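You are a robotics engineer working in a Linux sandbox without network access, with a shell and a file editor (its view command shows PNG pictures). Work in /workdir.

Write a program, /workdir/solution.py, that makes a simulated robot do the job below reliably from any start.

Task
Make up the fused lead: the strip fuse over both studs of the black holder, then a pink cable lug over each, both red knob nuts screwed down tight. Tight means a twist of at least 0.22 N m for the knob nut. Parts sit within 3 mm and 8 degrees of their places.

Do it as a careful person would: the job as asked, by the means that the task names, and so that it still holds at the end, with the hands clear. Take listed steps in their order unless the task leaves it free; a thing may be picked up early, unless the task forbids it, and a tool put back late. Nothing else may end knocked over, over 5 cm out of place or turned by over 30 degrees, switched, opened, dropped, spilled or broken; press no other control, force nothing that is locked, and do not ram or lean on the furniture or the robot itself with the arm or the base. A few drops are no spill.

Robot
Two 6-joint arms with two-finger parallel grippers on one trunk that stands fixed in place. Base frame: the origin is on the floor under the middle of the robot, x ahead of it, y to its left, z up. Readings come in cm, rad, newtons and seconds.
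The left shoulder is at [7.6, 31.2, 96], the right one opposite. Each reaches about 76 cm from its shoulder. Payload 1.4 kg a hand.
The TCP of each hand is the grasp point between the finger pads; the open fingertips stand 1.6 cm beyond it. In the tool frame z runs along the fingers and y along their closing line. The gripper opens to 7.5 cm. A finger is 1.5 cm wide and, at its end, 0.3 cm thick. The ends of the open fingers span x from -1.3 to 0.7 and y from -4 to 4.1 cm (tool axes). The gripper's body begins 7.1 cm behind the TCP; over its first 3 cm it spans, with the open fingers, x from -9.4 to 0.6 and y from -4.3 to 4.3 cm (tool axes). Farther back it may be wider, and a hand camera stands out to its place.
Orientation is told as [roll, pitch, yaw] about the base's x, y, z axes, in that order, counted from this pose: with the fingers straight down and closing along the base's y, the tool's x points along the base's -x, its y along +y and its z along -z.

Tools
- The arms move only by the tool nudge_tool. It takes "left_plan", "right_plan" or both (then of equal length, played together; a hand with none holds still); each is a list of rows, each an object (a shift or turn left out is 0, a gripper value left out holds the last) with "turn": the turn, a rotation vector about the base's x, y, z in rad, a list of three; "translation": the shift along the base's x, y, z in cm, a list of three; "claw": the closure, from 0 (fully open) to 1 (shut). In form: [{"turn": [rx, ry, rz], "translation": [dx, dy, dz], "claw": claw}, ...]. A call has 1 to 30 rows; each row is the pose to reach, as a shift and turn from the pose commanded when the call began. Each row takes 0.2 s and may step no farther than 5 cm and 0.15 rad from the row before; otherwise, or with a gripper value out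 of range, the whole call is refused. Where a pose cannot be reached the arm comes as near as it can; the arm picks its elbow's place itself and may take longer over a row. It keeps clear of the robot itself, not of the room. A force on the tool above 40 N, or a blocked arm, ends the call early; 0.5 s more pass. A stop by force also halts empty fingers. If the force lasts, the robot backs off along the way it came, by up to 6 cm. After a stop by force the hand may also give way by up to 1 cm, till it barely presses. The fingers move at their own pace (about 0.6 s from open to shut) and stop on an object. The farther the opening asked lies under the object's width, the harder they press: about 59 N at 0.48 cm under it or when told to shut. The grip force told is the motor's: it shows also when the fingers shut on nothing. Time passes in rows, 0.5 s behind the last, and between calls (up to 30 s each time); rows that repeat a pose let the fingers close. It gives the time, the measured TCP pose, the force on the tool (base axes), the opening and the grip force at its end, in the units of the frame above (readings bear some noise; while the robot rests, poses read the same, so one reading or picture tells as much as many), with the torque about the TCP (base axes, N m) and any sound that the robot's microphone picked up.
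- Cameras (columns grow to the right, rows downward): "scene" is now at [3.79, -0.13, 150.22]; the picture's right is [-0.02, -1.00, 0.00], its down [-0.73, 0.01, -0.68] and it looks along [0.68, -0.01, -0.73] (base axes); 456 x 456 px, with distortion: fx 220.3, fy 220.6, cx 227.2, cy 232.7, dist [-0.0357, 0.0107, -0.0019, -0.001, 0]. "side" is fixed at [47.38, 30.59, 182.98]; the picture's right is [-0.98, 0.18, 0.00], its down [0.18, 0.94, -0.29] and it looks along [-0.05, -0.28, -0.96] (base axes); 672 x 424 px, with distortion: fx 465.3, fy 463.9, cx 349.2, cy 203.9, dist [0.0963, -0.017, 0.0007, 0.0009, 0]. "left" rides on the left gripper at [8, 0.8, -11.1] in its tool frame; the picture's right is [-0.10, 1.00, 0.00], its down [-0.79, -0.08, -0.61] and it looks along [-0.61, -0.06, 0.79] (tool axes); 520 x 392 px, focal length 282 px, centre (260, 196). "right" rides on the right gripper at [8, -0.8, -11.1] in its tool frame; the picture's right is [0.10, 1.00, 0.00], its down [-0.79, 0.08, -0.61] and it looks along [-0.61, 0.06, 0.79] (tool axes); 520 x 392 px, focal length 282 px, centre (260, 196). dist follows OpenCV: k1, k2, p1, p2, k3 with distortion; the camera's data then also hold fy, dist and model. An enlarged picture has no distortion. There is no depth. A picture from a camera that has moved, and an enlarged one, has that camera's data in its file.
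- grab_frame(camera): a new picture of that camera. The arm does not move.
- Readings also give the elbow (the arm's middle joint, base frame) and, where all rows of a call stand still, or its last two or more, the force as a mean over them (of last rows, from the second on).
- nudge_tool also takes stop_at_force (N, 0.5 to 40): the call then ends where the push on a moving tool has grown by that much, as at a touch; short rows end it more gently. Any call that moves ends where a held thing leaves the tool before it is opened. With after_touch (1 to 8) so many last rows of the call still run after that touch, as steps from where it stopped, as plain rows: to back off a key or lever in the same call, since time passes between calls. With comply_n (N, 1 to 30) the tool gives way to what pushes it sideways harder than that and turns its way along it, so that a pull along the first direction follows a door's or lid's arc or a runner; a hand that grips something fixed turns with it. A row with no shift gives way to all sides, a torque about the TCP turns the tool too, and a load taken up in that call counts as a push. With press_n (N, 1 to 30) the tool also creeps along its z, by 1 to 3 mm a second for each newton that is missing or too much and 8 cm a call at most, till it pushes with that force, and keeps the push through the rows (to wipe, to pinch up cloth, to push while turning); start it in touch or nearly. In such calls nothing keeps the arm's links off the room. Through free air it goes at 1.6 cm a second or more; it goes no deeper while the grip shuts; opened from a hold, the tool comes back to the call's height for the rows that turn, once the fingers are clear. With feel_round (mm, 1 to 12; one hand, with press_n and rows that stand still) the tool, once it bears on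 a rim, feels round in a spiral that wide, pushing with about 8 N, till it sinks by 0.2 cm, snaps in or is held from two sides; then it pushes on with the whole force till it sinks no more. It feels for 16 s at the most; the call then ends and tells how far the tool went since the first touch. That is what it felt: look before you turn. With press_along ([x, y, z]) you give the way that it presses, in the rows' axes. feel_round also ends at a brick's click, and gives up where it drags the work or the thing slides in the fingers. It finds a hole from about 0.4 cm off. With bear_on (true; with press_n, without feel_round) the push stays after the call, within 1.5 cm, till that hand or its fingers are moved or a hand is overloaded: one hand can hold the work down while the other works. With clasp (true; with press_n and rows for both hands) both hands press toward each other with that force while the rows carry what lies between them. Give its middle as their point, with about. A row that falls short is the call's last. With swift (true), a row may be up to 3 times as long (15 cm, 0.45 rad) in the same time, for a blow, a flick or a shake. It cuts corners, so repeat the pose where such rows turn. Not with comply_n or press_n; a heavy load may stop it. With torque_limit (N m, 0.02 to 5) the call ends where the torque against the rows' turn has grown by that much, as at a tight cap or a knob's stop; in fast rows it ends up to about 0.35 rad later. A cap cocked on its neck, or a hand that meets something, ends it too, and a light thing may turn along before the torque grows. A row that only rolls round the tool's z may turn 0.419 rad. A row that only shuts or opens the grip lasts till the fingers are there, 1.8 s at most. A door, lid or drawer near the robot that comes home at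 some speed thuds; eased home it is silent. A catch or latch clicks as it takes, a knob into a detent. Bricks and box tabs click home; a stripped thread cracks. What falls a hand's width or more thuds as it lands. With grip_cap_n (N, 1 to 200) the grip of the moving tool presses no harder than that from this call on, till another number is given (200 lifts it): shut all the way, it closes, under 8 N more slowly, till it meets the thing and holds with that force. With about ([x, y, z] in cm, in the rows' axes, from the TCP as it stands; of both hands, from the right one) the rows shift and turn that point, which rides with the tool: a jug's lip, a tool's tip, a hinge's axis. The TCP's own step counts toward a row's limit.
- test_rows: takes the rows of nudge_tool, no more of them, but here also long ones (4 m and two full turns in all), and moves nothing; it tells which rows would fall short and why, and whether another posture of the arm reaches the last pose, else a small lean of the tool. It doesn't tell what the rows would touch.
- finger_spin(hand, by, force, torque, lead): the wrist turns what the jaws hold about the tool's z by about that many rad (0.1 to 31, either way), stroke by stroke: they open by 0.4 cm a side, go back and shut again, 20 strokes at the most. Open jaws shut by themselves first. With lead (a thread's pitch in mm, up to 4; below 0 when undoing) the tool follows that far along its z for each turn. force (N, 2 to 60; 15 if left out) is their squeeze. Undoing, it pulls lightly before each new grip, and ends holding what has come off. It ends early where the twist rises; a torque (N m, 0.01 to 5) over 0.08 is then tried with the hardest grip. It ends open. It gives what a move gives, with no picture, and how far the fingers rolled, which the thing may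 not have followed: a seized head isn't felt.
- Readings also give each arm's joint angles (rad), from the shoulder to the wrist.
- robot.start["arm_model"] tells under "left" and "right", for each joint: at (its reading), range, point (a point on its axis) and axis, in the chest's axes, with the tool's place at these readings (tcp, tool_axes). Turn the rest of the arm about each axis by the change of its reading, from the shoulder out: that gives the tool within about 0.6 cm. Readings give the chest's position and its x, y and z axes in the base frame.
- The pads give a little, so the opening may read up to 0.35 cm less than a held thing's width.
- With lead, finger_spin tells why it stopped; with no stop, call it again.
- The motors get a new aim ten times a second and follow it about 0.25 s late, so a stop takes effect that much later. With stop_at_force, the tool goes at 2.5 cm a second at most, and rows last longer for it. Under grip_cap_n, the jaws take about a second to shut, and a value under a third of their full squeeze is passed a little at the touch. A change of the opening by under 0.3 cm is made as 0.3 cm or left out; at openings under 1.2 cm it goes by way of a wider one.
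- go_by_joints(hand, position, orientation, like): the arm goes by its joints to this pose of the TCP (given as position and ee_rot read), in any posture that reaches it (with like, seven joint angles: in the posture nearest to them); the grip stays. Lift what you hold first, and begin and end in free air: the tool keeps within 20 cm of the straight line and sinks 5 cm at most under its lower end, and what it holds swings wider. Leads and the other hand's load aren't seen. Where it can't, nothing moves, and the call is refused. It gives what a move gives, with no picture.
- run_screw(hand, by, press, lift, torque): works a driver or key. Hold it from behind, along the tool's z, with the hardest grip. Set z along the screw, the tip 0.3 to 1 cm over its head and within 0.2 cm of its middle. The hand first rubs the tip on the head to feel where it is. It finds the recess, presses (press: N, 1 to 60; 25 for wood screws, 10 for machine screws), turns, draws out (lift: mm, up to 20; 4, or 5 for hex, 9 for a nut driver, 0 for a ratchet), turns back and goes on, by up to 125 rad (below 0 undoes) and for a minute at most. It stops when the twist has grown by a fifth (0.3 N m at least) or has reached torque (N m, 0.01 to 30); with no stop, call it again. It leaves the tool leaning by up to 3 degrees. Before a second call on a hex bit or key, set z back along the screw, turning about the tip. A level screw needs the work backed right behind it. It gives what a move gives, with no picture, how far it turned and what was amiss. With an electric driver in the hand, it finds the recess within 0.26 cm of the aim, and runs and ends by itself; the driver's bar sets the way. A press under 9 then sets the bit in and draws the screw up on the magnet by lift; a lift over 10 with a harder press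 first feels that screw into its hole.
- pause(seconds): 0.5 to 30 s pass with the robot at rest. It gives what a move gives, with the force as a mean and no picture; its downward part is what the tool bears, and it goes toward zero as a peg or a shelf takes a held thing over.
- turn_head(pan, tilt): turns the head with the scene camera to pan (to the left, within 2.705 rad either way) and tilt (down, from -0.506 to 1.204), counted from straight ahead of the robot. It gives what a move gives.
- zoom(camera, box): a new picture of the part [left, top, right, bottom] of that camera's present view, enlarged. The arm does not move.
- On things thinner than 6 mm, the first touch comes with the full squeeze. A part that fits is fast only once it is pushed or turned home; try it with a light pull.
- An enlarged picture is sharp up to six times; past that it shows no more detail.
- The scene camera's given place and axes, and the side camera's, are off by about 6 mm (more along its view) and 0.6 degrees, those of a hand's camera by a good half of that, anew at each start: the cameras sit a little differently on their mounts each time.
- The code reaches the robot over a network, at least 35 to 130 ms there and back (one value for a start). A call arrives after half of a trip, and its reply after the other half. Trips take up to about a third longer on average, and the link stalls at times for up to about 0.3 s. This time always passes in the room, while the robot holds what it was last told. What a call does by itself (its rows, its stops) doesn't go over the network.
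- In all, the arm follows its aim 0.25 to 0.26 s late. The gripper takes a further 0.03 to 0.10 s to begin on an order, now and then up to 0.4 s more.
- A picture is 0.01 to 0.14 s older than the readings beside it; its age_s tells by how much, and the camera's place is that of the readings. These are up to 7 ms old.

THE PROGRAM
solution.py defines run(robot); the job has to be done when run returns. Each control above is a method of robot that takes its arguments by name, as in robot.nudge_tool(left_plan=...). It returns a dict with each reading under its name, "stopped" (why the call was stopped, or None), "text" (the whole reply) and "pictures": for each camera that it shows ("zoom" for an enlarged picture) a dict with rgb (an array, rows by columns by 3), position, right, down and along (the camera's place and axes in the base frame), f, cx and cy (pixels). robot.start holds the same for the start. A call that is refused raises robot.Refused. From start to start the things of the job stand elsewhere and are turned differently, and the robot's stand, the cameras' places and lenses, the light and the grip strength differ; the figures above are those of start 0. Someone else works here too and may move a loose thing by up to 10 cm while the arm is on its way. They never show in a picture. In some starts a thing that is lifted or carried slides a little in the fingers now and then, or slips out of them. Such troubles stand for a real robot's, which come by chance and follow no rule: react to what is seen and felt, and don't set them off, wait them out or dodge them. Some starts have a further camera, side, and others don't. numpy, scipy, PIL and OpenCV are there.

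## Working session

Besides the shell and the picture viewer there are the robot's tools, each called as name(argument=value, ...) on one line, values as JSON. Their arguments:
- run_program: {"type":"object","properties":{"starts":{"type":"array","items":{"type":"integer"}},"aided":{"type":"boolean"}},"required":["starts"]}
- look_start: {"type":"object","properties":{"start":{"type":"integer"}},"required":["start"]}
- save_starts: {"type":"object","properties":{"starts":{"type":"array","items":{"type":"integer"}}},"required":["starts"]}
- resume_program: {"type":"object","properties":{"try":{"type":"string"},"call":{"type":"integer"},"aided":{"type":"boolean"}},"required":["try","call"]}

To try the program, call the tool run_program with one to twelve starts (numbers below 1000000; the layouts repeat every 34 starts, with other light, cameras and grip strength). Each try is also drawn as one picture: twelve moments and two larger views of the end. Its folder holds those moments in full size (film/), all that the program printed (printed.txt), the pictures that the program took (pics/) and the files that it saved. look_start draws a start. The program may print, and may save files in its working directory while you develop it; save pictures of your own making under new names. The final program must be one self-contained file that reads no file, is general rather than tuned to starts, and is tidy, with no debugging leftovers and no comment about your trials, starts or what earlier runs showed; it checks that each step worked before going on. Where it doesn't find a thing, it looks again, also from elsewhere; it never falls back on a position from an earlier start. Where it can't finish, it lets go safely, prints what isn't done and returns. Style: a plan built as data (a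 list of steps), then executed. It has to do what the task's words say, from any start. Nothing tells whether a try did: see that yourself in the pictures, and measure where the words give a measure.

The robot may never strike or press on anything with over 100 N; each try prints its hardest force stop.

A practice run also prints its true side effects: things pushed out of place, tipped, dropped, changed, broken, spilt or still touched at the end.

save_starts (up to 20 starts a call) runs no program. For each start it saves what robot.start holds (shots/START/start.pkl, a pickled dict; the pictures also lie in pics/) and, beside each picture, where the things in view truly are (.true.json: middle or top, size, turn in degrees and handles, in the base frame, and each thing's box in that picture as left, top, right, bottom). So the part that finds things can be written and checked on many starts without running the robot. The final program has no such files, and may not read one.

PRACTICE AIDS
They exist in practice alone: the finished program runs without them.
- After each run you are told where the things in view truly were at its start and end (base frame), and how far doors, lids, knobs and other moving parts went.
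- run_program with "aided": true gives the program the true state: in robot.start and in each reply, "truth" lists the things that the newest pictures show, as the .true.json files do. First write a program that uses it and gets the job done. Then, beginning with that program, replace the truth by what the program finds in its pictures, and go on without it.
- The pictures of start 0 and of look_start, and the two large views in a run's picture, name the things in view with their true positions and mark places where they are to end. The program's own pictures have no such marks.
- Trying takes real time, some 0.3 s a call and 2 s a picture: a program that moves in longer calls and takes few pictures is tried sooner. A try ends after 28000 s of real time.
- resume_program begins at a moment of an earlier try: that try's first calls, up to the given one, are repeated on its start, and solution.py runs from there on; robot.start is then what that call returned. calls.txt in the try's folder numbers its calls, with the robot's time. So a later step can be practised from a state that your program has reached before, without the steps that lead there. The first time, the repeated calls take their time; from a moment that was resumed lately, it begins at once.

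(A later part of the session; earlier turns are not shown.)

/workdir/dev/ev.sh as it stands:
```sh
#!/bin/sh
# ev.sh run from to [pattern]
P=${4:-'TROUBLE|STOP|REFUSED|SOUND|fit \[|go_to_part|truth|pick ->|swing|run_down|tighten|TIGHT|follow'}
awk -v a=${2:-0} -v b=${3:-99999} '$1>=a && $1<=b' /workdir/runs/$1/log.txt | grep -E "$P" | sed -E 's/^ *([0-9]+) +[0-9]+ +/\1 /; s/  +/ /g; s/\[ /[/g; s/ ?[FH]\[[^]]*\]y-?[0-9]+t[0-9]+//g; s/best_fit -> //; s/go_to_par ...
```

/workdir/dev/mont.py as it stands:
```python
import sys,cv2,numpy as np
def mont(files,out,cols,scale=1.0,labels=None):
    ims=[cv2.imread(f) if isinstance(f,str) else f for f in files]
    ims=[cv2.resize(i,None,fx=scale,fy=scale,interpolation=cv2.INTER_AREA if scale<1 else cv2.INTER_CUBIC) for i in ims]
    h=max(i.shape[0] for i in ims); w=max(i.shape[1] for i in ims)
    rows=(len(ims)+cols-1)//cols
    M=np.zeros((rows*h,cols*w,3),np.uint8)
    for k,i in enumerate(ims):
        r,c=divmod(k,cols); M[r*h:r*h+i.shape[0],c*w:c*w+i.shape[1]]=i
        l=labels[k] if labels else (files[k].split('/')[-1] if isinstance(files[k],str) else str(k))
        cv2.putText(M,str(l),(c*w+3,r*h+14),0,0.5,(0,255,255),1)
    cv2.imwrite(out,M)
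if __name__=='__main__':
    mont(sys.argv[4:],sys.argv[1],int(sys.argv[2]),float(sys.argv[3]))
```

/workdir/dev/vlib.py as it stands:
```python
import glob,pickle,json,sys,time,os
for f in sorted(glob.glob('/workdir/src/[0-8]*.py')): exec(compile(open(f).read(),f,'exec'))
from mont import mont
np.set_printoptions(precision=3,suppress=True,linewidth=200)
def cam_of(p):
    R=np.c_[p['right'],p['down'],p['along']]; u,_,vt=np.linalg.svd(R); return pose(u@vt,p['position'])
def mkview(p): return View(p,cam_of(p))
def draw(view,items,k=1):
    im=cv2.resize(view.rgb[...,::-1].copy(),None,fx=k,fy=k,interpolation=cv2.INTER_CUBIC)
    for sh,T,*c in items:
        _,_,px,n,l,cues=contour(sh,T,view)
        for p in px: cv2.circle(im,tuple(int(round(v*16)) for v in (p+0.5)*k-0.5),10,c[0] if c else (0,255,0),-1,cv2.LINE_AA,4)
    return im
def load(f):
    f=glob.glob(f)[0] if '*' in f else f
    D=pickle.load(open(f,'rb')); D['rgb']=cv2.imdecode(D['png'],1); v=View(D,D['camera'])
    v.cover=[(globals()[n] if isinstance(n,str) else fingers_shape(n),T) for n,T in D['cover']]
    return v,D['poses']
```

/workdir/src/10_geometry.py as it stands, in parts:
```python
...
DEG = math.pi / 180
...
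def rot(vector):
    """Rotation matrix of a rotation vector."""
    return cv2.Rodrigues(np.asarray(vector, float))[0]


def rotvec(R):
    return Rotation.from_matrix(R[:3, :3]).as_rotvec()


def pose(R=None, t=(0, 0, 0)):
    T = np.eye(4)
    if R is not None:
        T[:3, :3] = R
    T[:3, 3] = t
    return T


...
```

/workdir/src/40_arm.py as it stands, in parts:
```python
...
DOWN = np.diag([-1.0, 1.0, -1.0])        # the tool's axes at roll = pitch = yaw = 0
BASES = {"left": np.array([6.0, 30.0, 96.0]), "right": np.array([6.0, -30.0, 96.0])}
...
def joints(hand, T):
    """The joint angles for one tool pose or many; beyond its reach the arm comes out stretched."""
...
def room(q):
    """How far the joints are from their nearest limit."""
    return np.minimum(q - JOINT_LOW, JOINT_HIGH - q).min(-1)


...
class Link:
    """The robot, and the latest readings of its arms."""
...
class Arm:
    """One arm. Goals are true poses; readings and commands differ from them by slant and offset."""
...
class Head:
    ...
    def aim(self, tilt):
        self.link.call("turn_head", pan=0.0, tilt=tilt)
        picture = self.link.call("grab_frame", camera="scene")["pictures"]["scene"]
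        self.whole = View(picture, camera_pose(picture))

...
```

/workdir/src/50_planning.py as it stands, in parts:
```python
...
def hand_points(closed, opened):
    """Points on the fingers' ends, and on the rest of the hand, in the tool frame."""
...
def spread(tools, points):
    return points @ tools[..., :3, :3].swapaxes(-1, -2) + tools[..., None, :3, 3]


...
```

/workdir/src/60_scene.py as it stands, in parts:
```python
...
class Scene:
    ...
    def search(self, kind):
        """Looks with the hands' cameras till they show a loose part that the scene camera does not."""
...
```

```bash
cd /workdir && W=170 dev/ev.sh 029_start1064 0 99999 | head -80; echo; W=150 dev/ev.sh 029_start107 0 99999 'TROUBLE|STOP|REFUSED' ; echo;  W=150 dev/ev.sh 029_start102 0 99999 'TROUBLE|STOP|REFUSED'; echo;  W=150 dev/ev.sh 029_start104 0 99999 'TROUBLE|STOP|REFUSED'
```

```text
19 fit ['fuse', 0]
25 truth L[27.7,-4.4,80.1]y-2t1 L[42.9,10.0,80.0]y113t0 N[17.5,-10.8,79.3]y95t90 N[29.7,11.9,80.6]y153t0
27 fuse right from [39.8 -22.4 82.4] lean3 side-0 x89body FIT [37.5 -2.6 83.4] lean0 side-0 x89body c0.0
36 pick -> gap 2.2 f 59.8
61 truth L[27.7,-4.3,80.1]y-2t1 L[42.9,10.0,80.0]y113t0 N[17.5,-10.8,79.3]y95t90 N[29.7,11.9,80.6]y153t0
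61 fit ['lug', 1]
68 truth L[27.7,-4.3,80.1]y-2t1 L[42.9,10.0,80.0]y113t0 N[17.5,-10.8,79.3]y95t90 N[29.7,11.9,80.6]y153t0
70 lug right from [29.4 -3.6 80.7] lean0 side-0 x-2body FIT [35.2 2.4 83.6] lean0 side0 x139cam c-0.3
79 pick -> gap 1.1 f 60.1
101 truth L[36.1,1.1,82.7]y144t24 L[42.9,10.0,80.0]y113t0 N[17.5,-10.8,79.3]y95t90 N[29.7,11.9,80.6]y153t0
101 fit ['lug', -1]
109 truth L[36.1,1.1,82.7]y144t24 L[42.9,10.0,80.0]y113t0 N[17.5,-10.8,79.3]y95t90 N[29.7,11.9,80.6]y153t0
112 lug right from [42.3 11.8 81.4] lean17 side-11 x115cam FIT [39.9 -7.3 83.6] lean16 side-12 x-38cam c0.6
123 pick -> gap 1.1 f 59.1
146 truth L[36.1,1.1,82.6]y144t22 L[39.0,-7.1,82.4]y-40t17 N[17.5,-10.8,79.3]y95t90 N[29.7,11.9,80.6]y153t0
146 fit ['nut', 1]
154 truth L[36.1,1.1,82.6]y144t22 L[39.0,-7.1,82.4]y-40t17 N[17.5,-10.8,79.3]y95t90 N[29.7,11.9,80.6]y153t0
156 nut left from [29.8 12.4 82.4] lean9 side-0 x-86cam FIT [37.4 0.4 85.9] lean9 side0 x-21cam c-0.5
165 pick -> gap 2.6 f 59.5
191 truth L[36.2,1.3,82.5]y137t16 L[39.0,-7.2,82.4]y-40t17 N[17.5,-10.8,79.3]y95t90 N[37.5,0.0,84.1]y166t0
191 swing -> 1 49.5 nut height 0.62
191 fit ['nut', -1]
198 truth L[36.2,1.3,82.5]y137t16 L[39.0,-7.2,82.4]y-40t17 N[17.5,-10.8,79.3]y95t90 N[37.5,0.0,84.1]y166t0
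216 nut left from [17.2 -10.1 80.7] lean27 side-17 x-2body REST [29.8 21.0 81.7] lean18 side0 x-90body c7.6
219 STOP nudge_tool None [('left hand out of reach, approached as far as the arm can', "row 6 (row 6: the arm would meet the robot's body; short by 0.5 cm and 0.017 rad)"
219 TROUBLE in settle : the left arm was stopped: left hand out of reach, approached as far as the arm can
225 fit ['nut', -1]
233 truth L[36.2,1.3,82.5]y137t16 L[39.0,-7.2,82.4]y-40t17 N[17.5,-10.8,79.3]y96t90 N[37.5,0.0,84.1]y166t0
235 nut right from [16.8 -10.2 79.8] lean30 side1 x6body REST [29.7 -19.0 81.7] lean27 side0 x-60body c8.0
238 STOP nudge_tool None [('right hand out of reach, approached as far as the arm can', "row 5 (row 5: the arm would meet the robot's body; short by 0.6 cm and 0.017 rad)
238 TROUBLE in settle : the right arm was stopped: right hand out of reach, approached as far as the arm can
243 fit ['nut', -1]
251 truth L[36.2,1.3,82.5]y137t16 L[39.0,-7.2,82.4]y-40t17 N[17.5,-10.8,79.3]y96t90 N[37.5,0.0,84.1]y166t0
258 TROUBLE in go_to_part : the nut lies out of reach
263 fit ['nut', -1]
270 truth L[36.2,1.3,82.5]y137t16 L[39.0,-7.2,82.4]y-40t17 N[17.5,-10.8,79.3]y96t90 N[37.5,0.0,84.1]y166t0
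287 nut right from [16.8 -10.3 80.5 ] lean32 side-5 x3body REST [29.6 -19. 82.3] lean27 side0 x-60body c17.5
290 STOP nudge_tool None [('right hand out of reach, approached as far as the arm can', "row 7 (row 7: the arm would meet the robot's body; short by 0.3 cm and 0.017 rad)
290 TROUBLE in settle : the right arm was stopped: right hand out of reach, approached as far as the arm can
295 fit ['nut', -1]
303 truth L[36.2,1.3,82.5]y137t16 L[39.0,-7.2,82.4]y-40t17 N[17.5,-10.8,79.3]y96t90 N[37.5,0.0,84.1]y166t0
310 TROUBLE in go_to_part : the nut lies out of reach
315 fit ['nut', -1]
322 truth L[36.2,1.3,82.5]y137t16 L[39.0,-7.2,82.4]y-40t17 N[17.5,-10.8,79.3]y96t90 N[37.5,0.0,84.1]y166t0
340 nut left from [17.2 -10.1 80.7] lean26 side-14 x1body REST [29.8 21.0 81.7] lean18 side0 x-90body c8.9
343 STOP nudge_tool None [('left hand out of reach, approached as far as the arm can', "row 6 (row 6: the arm would meet the robot's body; short by 0.8 cm and 0.017 rad)"
343 TROUBLE in settle : the left arm was stopped: left hand out of reach, approached as far as the arm can
349 fit ['nut', -1]
356 truth L[36.2,1.3,82.5]y137t16 L[39.0,-7.2,82.4]y-40t17 N[17.5,-10.8,79.3]y96t90 N[37.5,0.0,84.1]y166t0
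377 nut left from [17.4 -10.3 80. ] lean22 side-10 x4body REST [29.8 21.0 81.7] lean18 side0 x-90body c10.0
383 TROUBLE in pick : the nut is no longer where it was
389 fit ['nut', -1]
397 truth L[36.2,1.3,82.5]y137t16 L[39.0,-7.2,82.4]y-40t16 N[17.5,-10.8,79.3]y96t90 N[37.5,0.0,84.1]y166t0
401 TROUBLE in approach : the nut is no longer where it was
406 fit ['nut', -1]
414 truth L[36.2,1.3,82.5]y137t16 L[39.0,-7.2,82.4]y-40t16 N[17.5,-10.8,79.3]y96t90 N[37.5,0.0,84.1]y166t0
416 nut right from [16.8 -10.2 79.9 ] lean30 side2 x6body REST [29.7 -19.0 81.8] lean27 side0 x-60body c11.0
419 STOP nudge_tool None [('right hand out of reach, approached as far as the arm can', "row 5 (row 5: the arm would meet the robot's body; short by 0.5 cm and 0.017 rad)
419 TROUBLE in settle : the right arm was stopped: right hand out of reach, approached as far as the arm can
424 fit ['nut', -1]
431 truth L[36.2,1.3,82.5]y137t16 L[39.0,-7.2,82.4]y-40t16 N[17.5,-10.8,79.3]y96t90 N[37.5,0.0,84.1]y166t0
457 TROUBLE in go_to_part : the nut lies out of reach
464 truth L[36.2,1.3,82.5]y137t16 L[39.0,-7.2,82.4]y-40t16 N[17.5,-10.8,79.3]y96t90 N[37.5,0.0,84.1]y166t0

234 TROUBLE in swing : the nut is not on its stud

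517 TROUBLE in __enter__ : the fingers do not go round the knob
641 STOP nudge_tool stopped in row 15 (right hand): the force on the tool passed its limit at 40 N (the readings are from after the stop); the command
641 TROUBLE in follow : the right arm was stopped: stopped in row 15 (right hand): the force on the tool passed its limit at 40 N (the readings are fr
716 STOP nudge_tool stopped in row 6 (right hand): the held thing left the tool; the commanded pose is now the measured one []
716 TROUBLE in follow : the right arm was stopped: stopped in row 6 (right hand): the held thing left the tool; the commanded pose is now the measured

130 TROUBLE in survey : a part has left its seat
329 TROUBLE in put_on : the lug does not go over the stud
368 STOP nudge_tool stopped in row 6 (right hand): the held thing left the tool; the commanded pose is now the measured one []
368 TROUBLE in put_on : the right arm was stopped: stopped in row 6 (right hand): the held thing left the tool; the commanded pose is now the measured
```

```bash
cd /workdir && awk '$1>=191 && $1<=240' runs/029_start1064/log.txt | cut -c1-220; awk '$1>=356 && $1<=402' runs/029_start1064/log.txt | cut -c1-200; grep -E "calibrate ->" runs/029_start1064/log.txt
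```

```text
 191    314   best_fit -> d070 nut [37.61  0.39 82.82] y-14 t0 tr0.83 ERR[ 0.02  0.01 -0.08] true y166 t0
 191    314   best_fit -> d071 lug [37.6   0.43 82.27] y139 t8 tr0.86 ERR[-0.08 -0.03  0.17] true y137 t16
 191    314   truth F[37.5,-3.1,82.2]y-90t0 L[36.2,1.3,82.5]y137t16 L[39.0,-7.2,82.4]y-40t17 N[17.5,-10.8,79.3]y95t90 N[37.5,0.0,84.1]y166t0
 191    314   swing -> 1 49.5 nut height 0.62
 191    314 CKPT
 191    314 fit ['nut', -1]
 191    314   survey 
 194    314     best_fit -> d072 nut [37.61  0.39 82.82] y-14 t0 tr0.83 ERR[ 0.02  0.01 -0.08] true y166 t0
 194    314     best_fit -> d073 lug [37.6   0.43 82.27] y139 t8 tr0.86 ERR[-0.08 -0.03  0.17] true y137 t16
 195    314     best_fit -> d074 nut [37.55 -5.7  82.3 ] y25 t0 tr0.14 ERR[-0.03 -6.07 -0.6 ] true y166 t0
 196    314     best_fit -> d075 lug [38.22 -5.72 80.23] y-41 t4 tr0.82 ERR[ 0.43 -0.04 -1.41] true y-40 t17
 197    314     best_fit -> d076 lug [37.52  0.52 81.58] y141 t10 tr0.67 ERR[-0.05  0.05 -0.22] true y137 t16
 197    314     best_fit -> d077 lug [38.25 -5.75 80.21] y-41 t3 tr0.83 ERR[ 0.48 -0.08 -1.47] true y-40 t17
 198    314     best_fit -> d078 lug [38.29  0.54 80.27] y139 t5 tr0.66 ERR[ 0.69  0.07 -1.61] true y137 t16
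 198    314     best_fit -> d079 lug [37.86 -5.84 81.36] y-40 t148 tr0.80 ERR[ 0.36  0.09 -1.55] true y-40 t17
 198    314   truth F[37.5,-3.1,82.2]y-90t0 L[36.2,1.3,82.5]y137t16 L[39.0,-7.2,82.4]y-40t17 N[17.5,-10.8,79.3]y95t90 N[37.5,0.0,84.1]y166t0
 198    314   survey -> loose [] seated [('fuse', 0), ('lug', 1), ('lug', -1), ('nut', 1)]
 198    314   search nut
 205    341     best_fit -> d080 nut [36.25  0.9  82.92] y-15 t3 tr0.86 ERR[-1.28  0.49  0.02] true y166 t0
 212    362     best_fit -> d081 nut [ 18.69 -12.1   79.49] y-83 t83 tr0.74 ERR[-0.08 -1.8   0.34] true y95 t90
 213    366   next_move -> nut left from [ 17.42 -12.19  80.78] lean25 side-3 x6body REST [29.82 21.08 81.76] lean18 side0 x-90body c7.8
 213    366   approach nut left from [ 17.42 -12.19  80.78] lean25 side-3 x6body REST [29.82 21.08 81.76] lean18 side0 x-90body c7.8
 216    376     best_fit -> d082 nut [ 18.57 -10.39  79.57] y-85 t86 tr0.93 ERR[-0.21 -0.03  0.35] true y95 t90
 216    376   approach -> skew [-0.13  1.8   0.  ]
 216    376   go_to_part -> nut left from [ 17.21 -10.14  80.74] lean27 side-17 x-2body REST [29.82 21.08 81.76] lean18 side0 x-90body c7.6
 216    376   pick 
 219    381     STOP nudge_tool None [('left hand out of reach, approached as far as the arm can', "row 6 (row 6: the arm would meet the robot's body; short by 0.5 cm and 0.017 rad)")]
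 219    381     TROUBLE in settle : the left arm was stopped: left hand out of reach, approached as far as the arm can
 219    381 clear_hands []
 225    393 CKPT
 225    393 fit ['nut', -1]
 225    393   survey 
 228    393     best_fit -> d083 nut [37.61  0.39 82.83] y-14 t0 tr0.83 ERR[ 0.02  0.01 -0.07] true y166 t0
 228    393     best_fit -> d084 lug [37.6   0.42 82.27] y139 t8 tr0.86 ERR[-0.08 -0.03  0.17] true y137 t16
 229    393     best_fit -> d085 nut [37.55 -5.7  82.3 ] y25 t0 tr0.14 ERR[-0.03 -6.07 -0.6 ] true y166 t0
 230    393     best_fit -> d086 lug [38.23 -5.72 80.22] y-41 t4 tr0.82 ERR[ 0.45 -0.05 -1.44] true y-40 t17
 231    393     best_fit -> d087 lug [37.54  0.51 81.59] y140 t10 tr0.66 ERR[-0.03  0.04 -0.23] true y137 t16
 231    393     best_fit -> d088 lug [38.23 -5.74 80.22] y-41 t3 tr0.82 ERR[ 0.46 -0.07 -1.46] true y-40 t17
 232    393     best_fit -> d089 lug [38.4   0.52 80.28] y139 t6 tr0.67 ERR[ 0.77  0.07 -1.69] true y137 t16
 232    393     best_fit -> d090 lug [37.86 -5.84 81.36] y-40 t148 tr0.80 ERR[ 0.35  0.1  -1.55] true y-40 t17
 233    393     best_fit -> d091 nut [ 18.62 -10.27  79.2 ] y-84 t88 tr0.80 ERR[-0.15  0.05 -0.06] true y96 t90
 233    393   truth F[37.5,-3.1,82.2]y-90t0 L[36.2,1.3,82.5]y137t16 L[39.0,-7.2,82.4]y-40t17 N[17.5,-10.8,79.3]y96t90 N[37.5,0.0,84.1]y166t0
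 233    393   survey -> loose ['nut'] seated [('fuse', 0), ('lug', 1), ('lug', -1), ('nut', 1)]
 233    393   next_move -> nut right from [ 17.25 -10.42  80.37] lean20 side1 x6body REST [ 29.61 -18.87  81.76] lean18 side0 x-60body c8.0
 233    393   approach nut right from [ 17.25 -10.42  80.37] lean20 side1 x6body REST [ 29.61 -18.87  81.76] lean18 side0 x-60body c8.0
 235    406     best_fit -> d092 nut [ 18.   -10.09  78.67] y-85 t87 tr0.90 ERR[-0.77  0.23 -0.57] true y96 t90
 235    406   approach -> skew [-0.72  0.26  0.  ]
 235    406   go_to_part -> nut right from [ 16.83 -10.22  79.88] lean30 side1 x6body REST [ 29.7  -19.02  81.78] lean27 side0 x-60body c8.0
 235    406   pick 
 238    411     STOP nudge_tool None [('right hand out of reach, approached as far as the arm can', "row 5 (row 5: the arm would meet the robot's body; short by 0.6 cm and 0.017 rad)")]
 238    411     TROUBLE in settle : the right arm was stopped: right hand out of reach, approached as far as the arm can
 238    411 clear_hands []
 356    658     best_fit -> d143 lug [38.24  0.54 80.27] y140 t6 tr0.66 ERR[ 0.65  0.07 -1.57] true y137 t16
 356    658     best_fit -> d144 lug [37.85 -5.83 81.36] y-41 t147 tr0.79 ERR[ 0.35  0.1  -1.54] true y-40 t17
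 356    658   truth F[37.5,-3.1,82.2]y-90t0 L[36.2,1.3,82.5]y137t16 L[39.0,-7.2,82.4]y-40t17 N[17.5,-10.8,79.3]y96t90 N[37.5,0.0,84.1]y166t0
 356    658   survey -> loose [] seated [('fuse', 0), ('lug', 1), ('lug', -1), ('nut', 1)]
 356    658   search nut
 363    684     best_fit -> d145 nut [36.27  0.94 82.93] y-15 t3 tr0.87 ERR[-1.26  0.53  0.03] true y166 t0
 370    706     best_fit -> d146 nut [ 18.67 -12.02  79.33] y-82 t84 tr0.74 ERR[-0.09 -1.74  0.16] true y96 t90
 371    710   next_move -> nut right from [ 17.4  -12.14  80.61] lean25 side-2 x7body REST [ 29.61 -18.87  81.76] lean18 side0 x-60body c10.9
 371    710   approach nut right from [ 17.4  -12.14  80.61] lean25 side-2 x7body REST [ 29.61 -18.87  81.76] lean18 side0 x-60body c10.9
 373    717     best_fit -> d147 nut [ 17.94 -10.3   78.68] y-84 t84 tr0.93 ERR[-0.83  0.02 -0.51] true y96 t90
 373    717   approach -> skew [-0.64  1.46  0.  ]
 374    723   approach nut left from [ 16.64 -10.31  79.94] lean24 side-6 x4body REST [29.82 21.08 81.76] lean18 side0 x-90body c11.3
 377    732     best_fit -> d148 nut [ 18.83 -10.41  78.85] y-83 t89 tr0.88 ERR[ 0.06 -0.11 -0.42] true y96 t90
 377    732   approach -> skew [0.25 1.34 0.  ]
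 377    732   go_to_part -> nut left from [ 17.44 -10.38  80.  ] lean22 side-10 x4body REST [29.82 21.08 81.76] lean18 side0 x-90body c10.0
 377    732   pick 
 382    740     settle -> left miss [-0.   -0.02 -0.05] 0.3
 383    740     best_fit -> d149 nut [ 18.53 -10.46  79.4 ] y-83 t90 tr0.25 ERR[-0.24 -0.16  0.11] true y96 t90
 383    740     TROUBLE in pick : the nut is no longer where it was
 383    740 clear_hands []
 389    753 CKPT
 389    753 fit ['nut', -1]
 389    753   survey 
 392    753     best_fit -> d150 nut [37.61  0.39 82.82] y-14 t0 tr0.83 ERR[ 0.03  0.01 -0.08] true y166 t0
 392    753     best_fit -> d151 lug [37.6   0.43 82.27] y139 t8 tr0.86 ERR[-0.08 -0.03  0.17] true y137 t16
 393    753     best_fit -> d152 nut [37.55 -5.67 82.32] y29 t0 tr0.14 ERR[-0.03 -6.04 -0.58] true y166 t0
 394    753     best_fit -> d153 lug [38.23 -5.73 80.22] y-41 t4 tr0.82 ERR[ 0.44 -0.05 -1.43] true y-40 t16
 395    753     best_fit -> d154 lug [37.57  0.52 81.58] y140 t8 tr0.66 ERR[-0.02  0.04 -0.25] true y137 t16
 395    753     best_fit -> d155 lug [38.26 -5.75 80.22] y-41 t3 tr0.82 ERR[ 0.49 -0.08 -1.48] true y-40 t16
 396    753     best_fit -> d156 lug [38.33  0.52 80.28] y139 t5 tr0.66 ERR[ 0.72  0.07 -1.64] true y137 t16
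 396    753     best_fit -> d157 lug [37.85 -5.83 81.37] y-40 t148 tr0.80 ERR[ 0.35  0.1  -1.54] true y-40 t16
 397    753     best_fit -> d158 nut [ 18.62 -10.27  79.2 ] y-84 t88 tr0.80 ERR[-0.15  0.04 -0.06] true y96 t90
 397    753   truth F[37.5,-3.1,82.2]y-90t0 L[36.2,1.3,82.5]y137t16 L[39.0,-7.2,82.4]y-40t16 N[17.5,-10.8,79.3]y96t90 N[37.5,0.0,84.1]y166t0
 397    753   survey -> loose ['nut'] seated [('fuse', 0), ('lug', 1), ('lug', -1), ('nut', 1)]
 397    753   next_move -> nut right from [ 17.25 -10.42  80.37] lean20 side1 x6body REST [ 29.61 -18.87  81.76] lean18 side0 x-60body c11.0
 397    753   approach nut right from [ 17.25 -10.42  80.37] lean20 side1 x6body REST [ 29.61 -18.87  81.76] lean18 side0 x-60body c11.0
 399    764     best_fit -> d159 nut [ 18.08 -10.18  78.66] y-85 t87 tr0.90 ERR[-0.69  0.14 -0.57] true y96 t90
 399    764   approach -> skew [-0.64  0.17  0.  ]
 399    764   approach nut right from [16.69 -9.86 80.06] lean31 side-24 x-2body REST [ 30.03 -18.91  82.3 ] lean35 side-30 x-99body c11.1
 401    769     best_fit -> d160 nut [17.59 -9.48 78.61] y-83 t83 tr0.17 ERR[-1.17  0.79 -0.55] true y96 t90
 401    769     best_fit -> d161 nut [17.59 -9.49 78.59] y-83 t83 tr0.17 ERR[-1.17  0.78 -0.56] true y96 t90
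 401    769     TROUBLE in approach : the nut is no longer where it was
 401    769 clear_hands []
  13     19   calibrate -> slant[2.15 1.14 0.78] off[ 0.37  1.   -0.01] mount[  8.05   0.85 -11.36]
  18     35   calibrate -> slant[-3.11  4.35  1.71] off[ 0.61 -1.12 -0.31] mount[  7.88  -0.85 -10.8 ]
```

```bash
cd /workdir && python3 dev/mont.py /tmp/m.png 3 0.8 runs/029_start1064/d081*.jpg runs/029_start1064/d082*.jpg runs/029_start1064/d091*.jpg runs/029_start1064/d092*.jpg runs/029_start1064/d149*.jpg runs/029_start1064/d160*.jpg; ls shots/10 shots/10/pics; python3 - <<'E'
import json,glob
for k in range(34):
    out=[]
    for f in sorted(glob.glob(f'/workdir/shots/{k}/pics/*.true.json')):
        t=json.load(open(f)); t=t['things'] if isinstance(t,dict) else t
        for x in t:
            if x['name'] in('knob nut','crimped ring lug','strip fuse') and x['centre'][0]<25:
                s=(x['name'],x['centre'],x['yaw'],x['tilt'])
                if s not in out: out.append(s)
    if out: print(k,out)
E
```

```text
shots/10:
pics
start.pkl

shots/10/pics:
000_left.json
000_left.png
000_left.true.json
000_right.json
000_right.png
000_right.true.json
000_scene.json
000_scene.png
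000_scene.true.json
000_side.json
000_side.png
000_side.true.json
1 [('knob nut', [22.6, -8.5, 79.3], 94.0, 90)]
5 [('crimped ring lug', [22.9, -13.7, 79.6], -65.0, 35)]
6 [('crimped ring lug', [20.1, -12.7, 80.0], 4.0, 0)]
10 [('knob nut', [17.5, -10.8, 79.3], 95.0, 90)]
14 [('crimped ring lug', [20.4, -6.2, 80.0], 92.0, 0)]
19 [('knob nut', [19.8, 2.1, 80.6], -117.0, 0)]
20 [('crimped ring lug', [20.0, -3.7, 80.0], -79.0, 0)]
28 [('knob nut', [21.3, -5.5, 80.6], 19.0, 0)]
30 [('knob nut', [24.6, 6.2, 80.6], -10.0, 0)]
31 [('knob nut', [24.6, 4.5, 80.6], 89.0, 0)]
```

View /tmp/m.png

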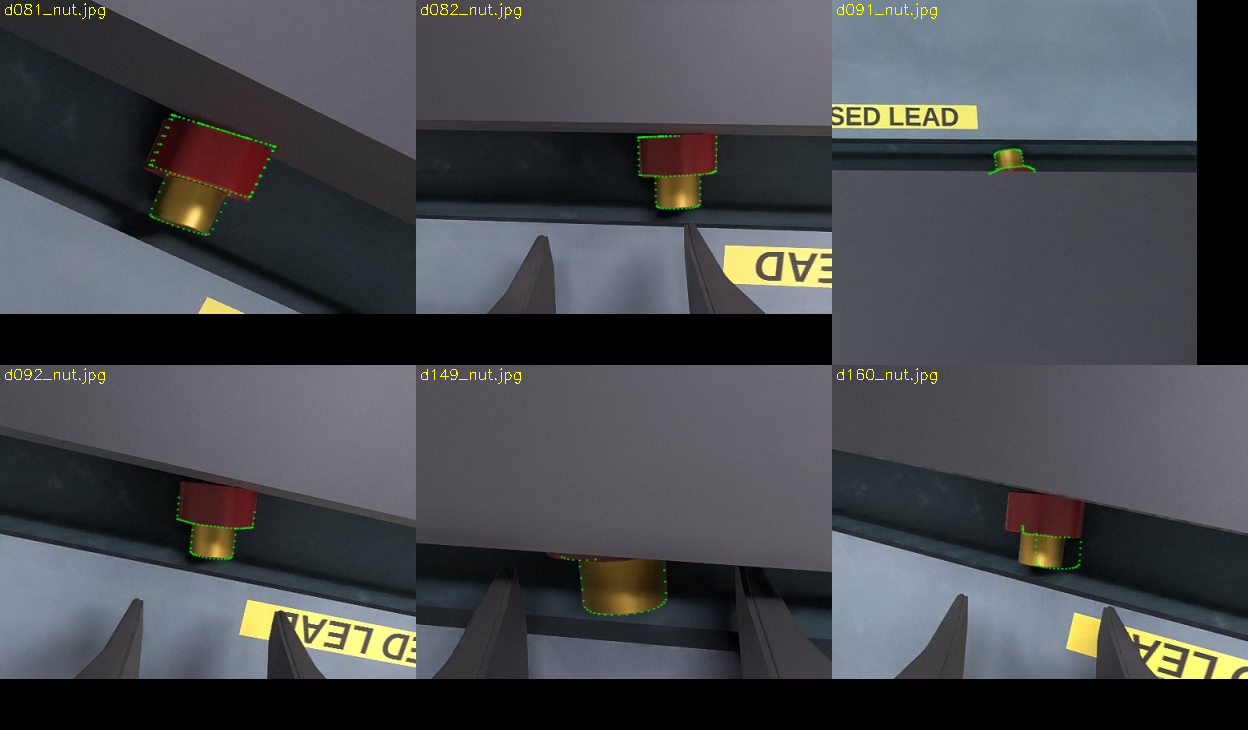

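```bash
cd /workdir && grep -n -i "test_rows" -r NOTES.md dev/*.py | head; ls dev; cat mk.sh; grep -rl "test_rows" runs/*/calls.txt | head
```

```text
dev/y1.py:8:    r=robot.test_rows(right_plan=[{'translation':[0,20,-10]},{'translation':[0,40,-16]},{'translation':[5,50,-18]},{'translation':[15,50,-10]},{'translation':[-5,50,-10]}]); print(r['text']); print(list(r))
dev/y2.py:12:        out.append((hand,T,robot.test_rows(**{hand+'_plan':rows})['text']))
a1.py
base.py
c1.py
c2.py
c3.py
c4.py
c5.py
dbg.py
e1.py
e2.py
e3.py
e4.py
e5.py
ev.sh
kin0.py
lay.py
lay2.py
log.py
m1.png
m2.png
mont.py
names.py
s1.py
shapes_p.py
stop.py
sub.py
t1.py
t2.py
t3.py
t4.py
t5.py
vlib.py
x1.py
x2.py
x3.py
x4.py
x5.py
x6.py
x7.py
y1.py
y2.py
#!/bin/sh
# usage: mk.sh [dev files...]  -> solution.py
cd /workdir; cat src/[0-8]*.py "$@" > solution.py
runs/024_start58/calls.txt
runs/025_start58/calls.txt
runs/025_start73/calls.txt
runs/025_start78/calls.txt
```

```bash
cd /workdir && cat dev/y2.py; cat runs/024_start58/printed.txt | head -20; ls runs/025_start58
```

```text
def run(robot):
    link=Link(robot); rng=np.random.default_rng(int(abs(robot.start['left_position'][0]*1000))); out=[]
    hand='right' if rng.random()<.5 else 'left'; arm=Arm(link,hand)
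    while len(out)<450:
        lean,az,roll=rng.uniform(0,56*DEG),rng.uniform(-np.pi,np.pi),rng.uniform(-np.pi,np.pi)
        T=pose(rot(lean*np.array([np.cos(az),np.sin(az),0]))@rot(roll*Z)@DOWN,(rng.uniform(15,30),-arm.side*rng.uniform(-42,14),rng.uniform(79.5,86)))
        if room(joints(hand,T))<.05: continue
        ends,rest=hand_points(2,4); P=apply(T,np.r_[ends,rest]); d=np.hypot(np.maximum(P[:,0]-15.1,0),np.maximum(np.abs(P[:,2]-84.4)-.9,0)).min()
        if d<.3 or (d>5 and rng.random()<.8): continue
        up=shift((6,0,10))@T
        rows=[{'translation':(A[:3,3]-arm.aim[:3,3]).tolist(),'turn':rotvec(A[:3,:3]@arm.aim[:3,:3].T).tolist()} for A in (up,shift((6,0,0))@T,T)]
        out.append((hand,T,robot.test_rows(**{hand+'_plan':rows})['text']))
    pickle.dump(out,open('body.pkl','wb'))
right hand would fall short: row 2, 3, 4, 5 (row 2: the arm would meet the robot's body; short by 18.4 cm and 0.0 rad; no clear posture reaches the last pose from here)
['stopped', 'text', 'right hand would fall short', 'truth', 'pictures']
body.pkl
calls.txt
film
film.png
log.txt
pics
printed.txt
solution.py
```

```bash
cd /workdir && cat > dev/y3.py <<'E'
import pickle
def run(robot):
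    link=Link(robot); out=[]
    for hand,y in (('right',-10.2),('left',-10.2)):
        arm=Arm(link,hand)
        for az in (0,45,90,135,180,-90):
            for lean in (0,10,20,30,40):
                line=[]
                for z in (79.8,81.3,83):
                    R=rot(lean*DEG*Y)@rot(az*DEG*Z)@DOWN
                    xs=np.arange(25,14,-0.4)
                    Ts=[pose(R,(26,y,92))]+[pose(R,(x,y,z)) for x in xs]
                    if room(joints(hand,Ts[-8]))<0.03: line.append('joint'); continue
                    rows=[{'translation':(A[:3,3]-arm.aim[:3,3]).tolist(),'turn':rotvec(A[:3,:3]@arm.aim[:3,:3].T).tolist()} for A in Ts]
                    t=robot.test_rows(**{hand+'_plan':rows})['text']
                    out.append((hand,R,y,z,t))
                    import re
                    m=re.search(r'\(row (\d+): ([^;]*); short by ([\d.]+)',t)
                    line.append(f"{Ts[int(m[1])-1][0,3]+float(m[3]):.1f} {m[2][-12:]}" if m else 'free')
                print(hand,az,lean,line)
    pickle.dump(out,open('body.pkl','wb'))
E
./mk.sh dev/y3.py
```

```text
(no output)
```

run_program(starts=[1064], aided=true)

```text
start 1064: the program ran to its end; ended at 6 s after 120 calls; force stops 0; side effects: none; picture: runs/030_start1064/film.png
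truly, at the start (base frame, cm): strip fuse middle [39.5, -22.0, 80.9], turned -90.0 degrees; crimped ring lug middle [27.7, -4.4, 80.1], turned -2.0 degrees; crimped ring lug middle [42.9, 10.0, 80.0], turned 113.0 degrees; knob nut middle [17.5, -10.8, 79.3], turned 95.0 degrees; knob nut middle [29.7, 11.9, 80.6], turned 153.0 degrees; short power cable middle [32.7, -10.8, 79.9]; short power cable middle [38.5, 20.1, 79.9]; strip fuse holder middle [37.5, -3.0, 81.3], turned -90.0 degrees; fused lead pallet middle [32.0, -3.0, 79.1], turned -90.0 degrees; screwdriver bit middle [54.5, 32.9, 80.2], turned to -0.0 degrees (shut 0.0, open 360.0); torque ring middle [55.0, 28.8, 80.2], turned to -0.0 degrees (shut -60.0, open 60.0); power board middle [59.9, 52.5, 82.0], turned -87.0 degrees; aluminium chassis plate middle [62.0, 50.5, 82.7], turned -87.0 degrees; screwdriver cord middle [63.6, -21.8, 78.5]; air screwdriver bit middle [60.5, 30.1, 78.8], turned to -0.0 degrees (shut 0.0, open 360.0); screwdriver trigger middle [58.1, 23.7, 80.2], turned to -0.0 degrees (shut 0.0, open 6.0)
truly, at the end (base frame, cm): strip fuse middle [39.5, -22.0, 80.9], turned -90.0 degrees; crimped ring lug middle [27.7, -4.4, 80.1], turned -2.0 degrees; crimped ring lug middle [42.9, 10.0, 80.0], turned 113.0 degrees; knob nut middle [17.5, -10.8, 79.3], turned 95.0 degrees; knob nut middle [29.7, 11.9, 80.6], turned 153.0 degrees; short power cable middle [32.7, -10.8, 79.9]; short power cable middle [38.5, 20.1, 79.9]; strip fuse holder middle [37.5, -3.0, 81.3], turned -90.0 degrees; fused lead pallet middle [32.0, -3.0, 79.1], turned -90.0 degrees; screwdriver bit middle [54.5, 32.9, 80.2], turned to -0.0 degrees (shut 0.0, open 360.0); torque ring middle [55.0, 28.8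, 80.2], turned to -0.0 degrees (shut -60.0, open 60.0); power board middle [59.9, 52.5, 82.0], turned -87.0 degrees; aluminium chassis plate middle [62.0, 50.5, 82.7], turned -87.0 degrees; screwdriver cord middle [63.6, -21.8, 78.5]; air screwdriver bit middle [60.5, 30.1, 78.8], turned to -0.0 degrees (shut 0.0, open 360.0); screwdriver trigger middle [58.1, 23.7, 80.2], turned to -0.0 degrees (shut 0.0, open 6.0)
truly, parts that move: screwdriver bit turns from 0 (shut) to 360 (open) degrees: -0 at the start, -0 to -0 on the way, -0 at the end; torque ring turns from -60 (shut) to 60 (open) degrees: -0 at the start, -0 to -0 on the way, -0 at the end; air screwdriver bit turns from 0 (shut) to 360 (open) degrees: -0 at the start, -0 to -0 on the way, -0 at the end; screwdriver trigger turns from 0 (shut) to 6 (open) degrees: -0 at the start, -0 to -0 on the way, -0 at the end
, "21.6 robot's body", "20.9 robot's body"]
right 135 30 ["20.9 robot's body", "20.5 robot's body", "20.2 robot's body"]
right 135 40 ['33.4 he shoulder)', '33.4 he shoulder)', '33.4 he shoulder)']
right 180 0 ['27.2 he shoulder)', '27.2 he shoulder)', '27.2 he shoulder)']
right 180 10 ['28.0 he shoulder)', '28.0 he shoulder)', '28.0 he shoulder)']
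right 180 20 ['joint', 'joint', 'joint']
right 180 30 ['joint', 'joint', 'joint']
right 180 40 ['joint', 'joint', 'joint']
right -90 0 ['joint', 'joint', 'joint']
right -90 10 ['joint', 'joint', 'joint']
right -90 20 ['joint', 'joint', 'joint']
right -90 30 ['joint', 'joint', 'joint']
right -90 40 ['joint', 'joint', 'joint']
left 0 0 ["17.1 robot's body", "17.1 robot's body", "17.1 robot's body"]
left 0 10 ['27.7 he shoulder)', '27.7 he shoulder)', '27.7 he shoulder)']
left 0 20 ['32.9 he shoulder)', '32.9 he shoulder)', '32.9 he shoulder)']
left 0 30 ['39.7 he shoulder)', '39.7 he shoulder)', '39.7 he shoulder)']
left 0 40 ['50.2 he shoulder)', '50.2 he shoulder)', '50.2 he shoulder)']
left 45 0 ["21.2 robot's body", "21.0 robot's body", "20.4 robot's body"]
left 45 10 ["20.2 robot's body", "20.1 robot's body", "20.0 robot's body"]
left 45 20 ['29.5 he shoulder)', '29.5 he shoulder)', '29.5 he shoulder)']
left 45 30 ['41.0 he shoulder)', '41.0 he shoulder)', '41.0 he shoulder)']
left 45 40 ['55.9 he shoulder)', '55.9 he shoulder)', '55.9 he shoulder)']
left 90 0 ['joint', 'joint', 'joint']
left 90 10 ['joint', 'joint', 'joint']
left 90 20 ['joint', 'joint', 'joint']
left 90 30 ['joint', 'joint', 'joint']
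left 90 40 ['joint', 'joint', 'joint']
left 135 0 ['joint', 'joint', 'joint']
left 135 10 ['joint', 'joint', 'joint']
left 135 20 ['joint', 'joint', 'joint']
left 135 30 ['joint', 'joint', 'joint']
left 135 40 ['joint', 'joint', 'joint']
left 180 0 ['52.7 he shoulder)', '52.7 he shoulder)', '52.7 he shoulder)']
left 180 10 ['53.0 he shoulder)', '53.0 he shoulder)', '53.0 he shoulder)']
left 180 20 ['53.2 he shoulder)', '53.2 he shoulder)', '53.2 he shoulder)']
left 180 30 ['59.1 he shoulder)', '59.1 he shoulder)', '59.1 he shoulder)']
left 180 40 ['joint', 'joint', 'joint']
left -90 0 ["22.7 robot's body", "22.3 robot's body", "21.5 robot's body"]
left -90 10 ['29.6 he shoulder)', '29.6 he shoulder)', '29.6 he shoulder)']
left -90 20 ['33.9 he shoulder)', '33.9 he shoulder)', '33.9 he shoulder)']
left -90 30 ['38.6 he shoulder)', '38.6 he shoulder)', '38.6 he shoulder)']
left -90 40 ['joint', 'joint', 'joint']
```

```bash
cd /workdir && head -22 runs/030_start1064/printed.txt
```

```text
right 0 0 ["17.1 robot's body", "17.1 robot's body", "17.1 robot's body"]
right 0 10 ["17.1 robot's body", "17.4 robot's body", "17.3 robot's body"]
right 0 20 ["17.3 robot's body", "17.6 robot's body", "17.5 robot's body"]
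right 0 30 ["17.4 robot's body", "17.8 robot's body", "17.8 robot's body"]
right 0 40 ['37.1 he shoulder)', '37.1 he shoulder)', '37.1 he shoulder)']
right 45 0 ["21.3 robot's body", "21.0 robot's body", "20.5 robot's body"]
right 45 10 ["20.2 robot's body", "20.0 robot's body", "20.0 robot's body"]
right 45 20 ["20.1 robot's body", "20.1 robot's body", "20.2 robot's body"]
right 45 30 ["20.1 robot's body", "20.1 robot's body", "20.1 robot's body"]
right 45 40 ['34.5 he shoulder)', '34.5 he shoulder)', '34.5 he shoulder)']
right 90 0 ["22.8 robot's body", "22.3 robot's body", "21.6 robot's body"]
right 90 10 ["21.5 robot's body", "21.2 robot's body", "20.9 robot's body"]
right 90 20 ["20.8 robot's body", "20.8 robot's body", "20.8 robot's body"]
right 90 30 ["20.8 robot's body", "20.8 robot's body", "20.8 robot's body"]
right 90 40 ['33.3 he shoulder)', '33.3 he shoulder)', '33.3 he shoulder)']
right 135 0 ["26.7 robot's body", "25.1 robot's body", "23.1 robot's body"]
right 135 10 ["24.5 robot's body", "23.0 robot's body", "21.7 robot's body"]
right 135 20 ["22.3 robot's body", "21.6 robot's body", "20.9 robot's body"]
right 135 30 ["20.9 robot's body", "20.5 robot's body", "20.2 robot's body"]
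right 135 40 ['33.4 he shoulder)', '33.4 he shoulder)', '33.4 he shoulder)']
right 180 0 ['27.2 he shoulder)', '27.2 he shoulder)', '27.2 he shoulder)']
right 180 10 ['28.0 he shoulder)', '28.0 he shoulder)', '28.0 he shoulder)']
```

```bash
cd /workdir && cat > dev/y4.py <<'E'
from vlib import *
import re
data=[]
for f in glob.glob('/workdir/runs/025*/body.pkl'):
    for hand,T,t in pickle.load(open(f,'rb')):
        m=re.search(r'\(row (\d+): ([^;]*); short by ([\d.]+)',t)
        if m and (int(m[1])<3 or 'body' not in m[2]): continue
        data.append((hand,T,float(m[3]) if m else 0.0))
sweeps=[]
xs=np.arange(25,14,-0.4)
for hand,R,y,z,t in pickle.load(open('/workdir/runs/030_start1064/body.pkl','rb')):
    m=re.search(r'\(row (\d+): ([^;]*); short by ([\d.]+)',t)
    if m and 'body' in m[2] and int(m[1])>2: sweeps.append(pose(R,(xs[int(m[1])-2]+float(m[3]),y,z)))
print(len(data),len(sweeps))
ends,rest=hand_points(7.5,7.5); P=np.r_[ends,rest]
def dist(T,E,z0,z1,P=P):
    x,y,z=np.moveaxis(spread(np.array(T),P),-1,0)
    return np.hypot((x-E).clip(0),z-z.clip(z0,z1)).min(-1)
Ts=np.array([d[1] for d in data]); bad=np.array([d[2]>0 for d in data])
near=np.array([np.hypot(*(d[1][:2,3]-BASES[d[0]][:2]))>20 for d in data])
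for z0 in (83.5,82,81,80.5,80,79.5,79,70):
    d=dist(sweeps,15.1,z0,85.3); D=dist(Ts[near],15.1,z0,85.3); b=bad[near]
    errs=[((D<m)!=b).sum() for m in np.arange(.8,2.4,.1)]
    print(z0,'sweeps',d.min().round(2),np.median(d).round(2),d.max().round(2),errs)
print(dist(sweeps,15.1,80,85.3).round(1))
E
cd dev && python3 y4.py
```

```text
758 59
83.5 sweeps 0.9 1.44 3.42 [np.int64(21), np.int64(18), np.int64(23), np.int64(28), np.int64(31), np.int64(36), np.int64(37), np.int64(41), np.int64(48), np.int64(60), np.int64(64), np.int64(72), np.int64(80), np.int64(89), np.int64(96), np.int64(101)]
82 sweeps 0.9 1.43 2.55 [np.int64(19), np.int64(16), np.int64(21), np.int64(27), np.int64(31), np.int64(36), np.int64(38), np.int64(42), np.int64(51), np.int64(60), np.int64(64), np.int64(72), np.int64(80), np.int64(91), np.int64(98), np.int64(102)]
81 sweeps 0.9 1.4 2.05 [np.int64(18), np.int64(15), np.int64(20), np.int64(26), np.int64(30), np.int64(35), np.int64(37), np.int64(41), np.int64(50), np.int64(60), np.int64(65), np.int64(74), np.int64(82), np.int64(94), np.int64(100), np.int64(104)]
80.5 sweeps 0.9 1.4 1.79 [np.int64(18), np.int64(15), np.int64(20), np.int64(26), np.int64(30), np.int64(35), np.int64(37), np.int64(42), np.int64(50), np.int64(60), np.int64(65), np.int64(75), np.int64(85), np.int64(94), np.int64(100), np.int64(104)]
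80 sweeps 0.9 1.39 1.64 [np.int64(18), np.int64(15), np.int64(20), np.int64(26), np.int64(30), np.int64(35), np.int64(37), np.int64(42), np.int64(50), np.int64(60), np.int64(65), np.int64(77), np.int64(85), np.int64(94), np.int64(100), np.int64(104)]
79.5 sweeps 0.9 1.39 1.56 [np.int64(18), np.int64(15), np.int64(20), np.int64(26), np.int64(30), np.int64(35), np.int64(37), np.int64(42), np.int64(50), np.int64(60), np.int64(65), np.int64(77), np.int64(85), np.int64(94), np.int64(100), np.int64(104)]
79 sweeps 0.9 1.38 1.56 [np.int64(18), np.int64(15), np.int64(20), np.int64(26), np.int64(30), np.int64(35), np.int64(37), np.int64(42), np.int64(50), np.int64(61), np.int64(66), np.int64(77), np.int64(85), np.int64(94), np.int64(100), np.int64(104)]
70 sweeps 0.9 1.38 1.56 [np.int64(18), np.int64(15), np.int64(20), np.int64(26), np.int64(30), np.int64(35), np.int64(37), np.int64(42), np.int64(50), np.int64(61), np.int64(66), np.int64(77), np.int64(85), np.int64(94), np.int64(100), np.int64(104)]
[1.4 1.4 1.4 1.5 1.5 1.4 1.6 1.4 1.3 1.6 1.4 1.4 1.5 1.5 1.4 1.3 1.3 1.4 1.5 1.4 1.5 1.4 1.4 1.4 1.6 1.4 1.4 1.3 1.4 1.5 1.4 1.4 1.4 1.4 1.4 1.4 0.9 0.9 1.2 1.2 1.6 1.3 1.5 1.3 1.2 1.3 1.3 1.4 1.4
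 1.4 1.4 1.5 1.3 1.3 1.4 1.4 1.5 1.4 1.3]
```

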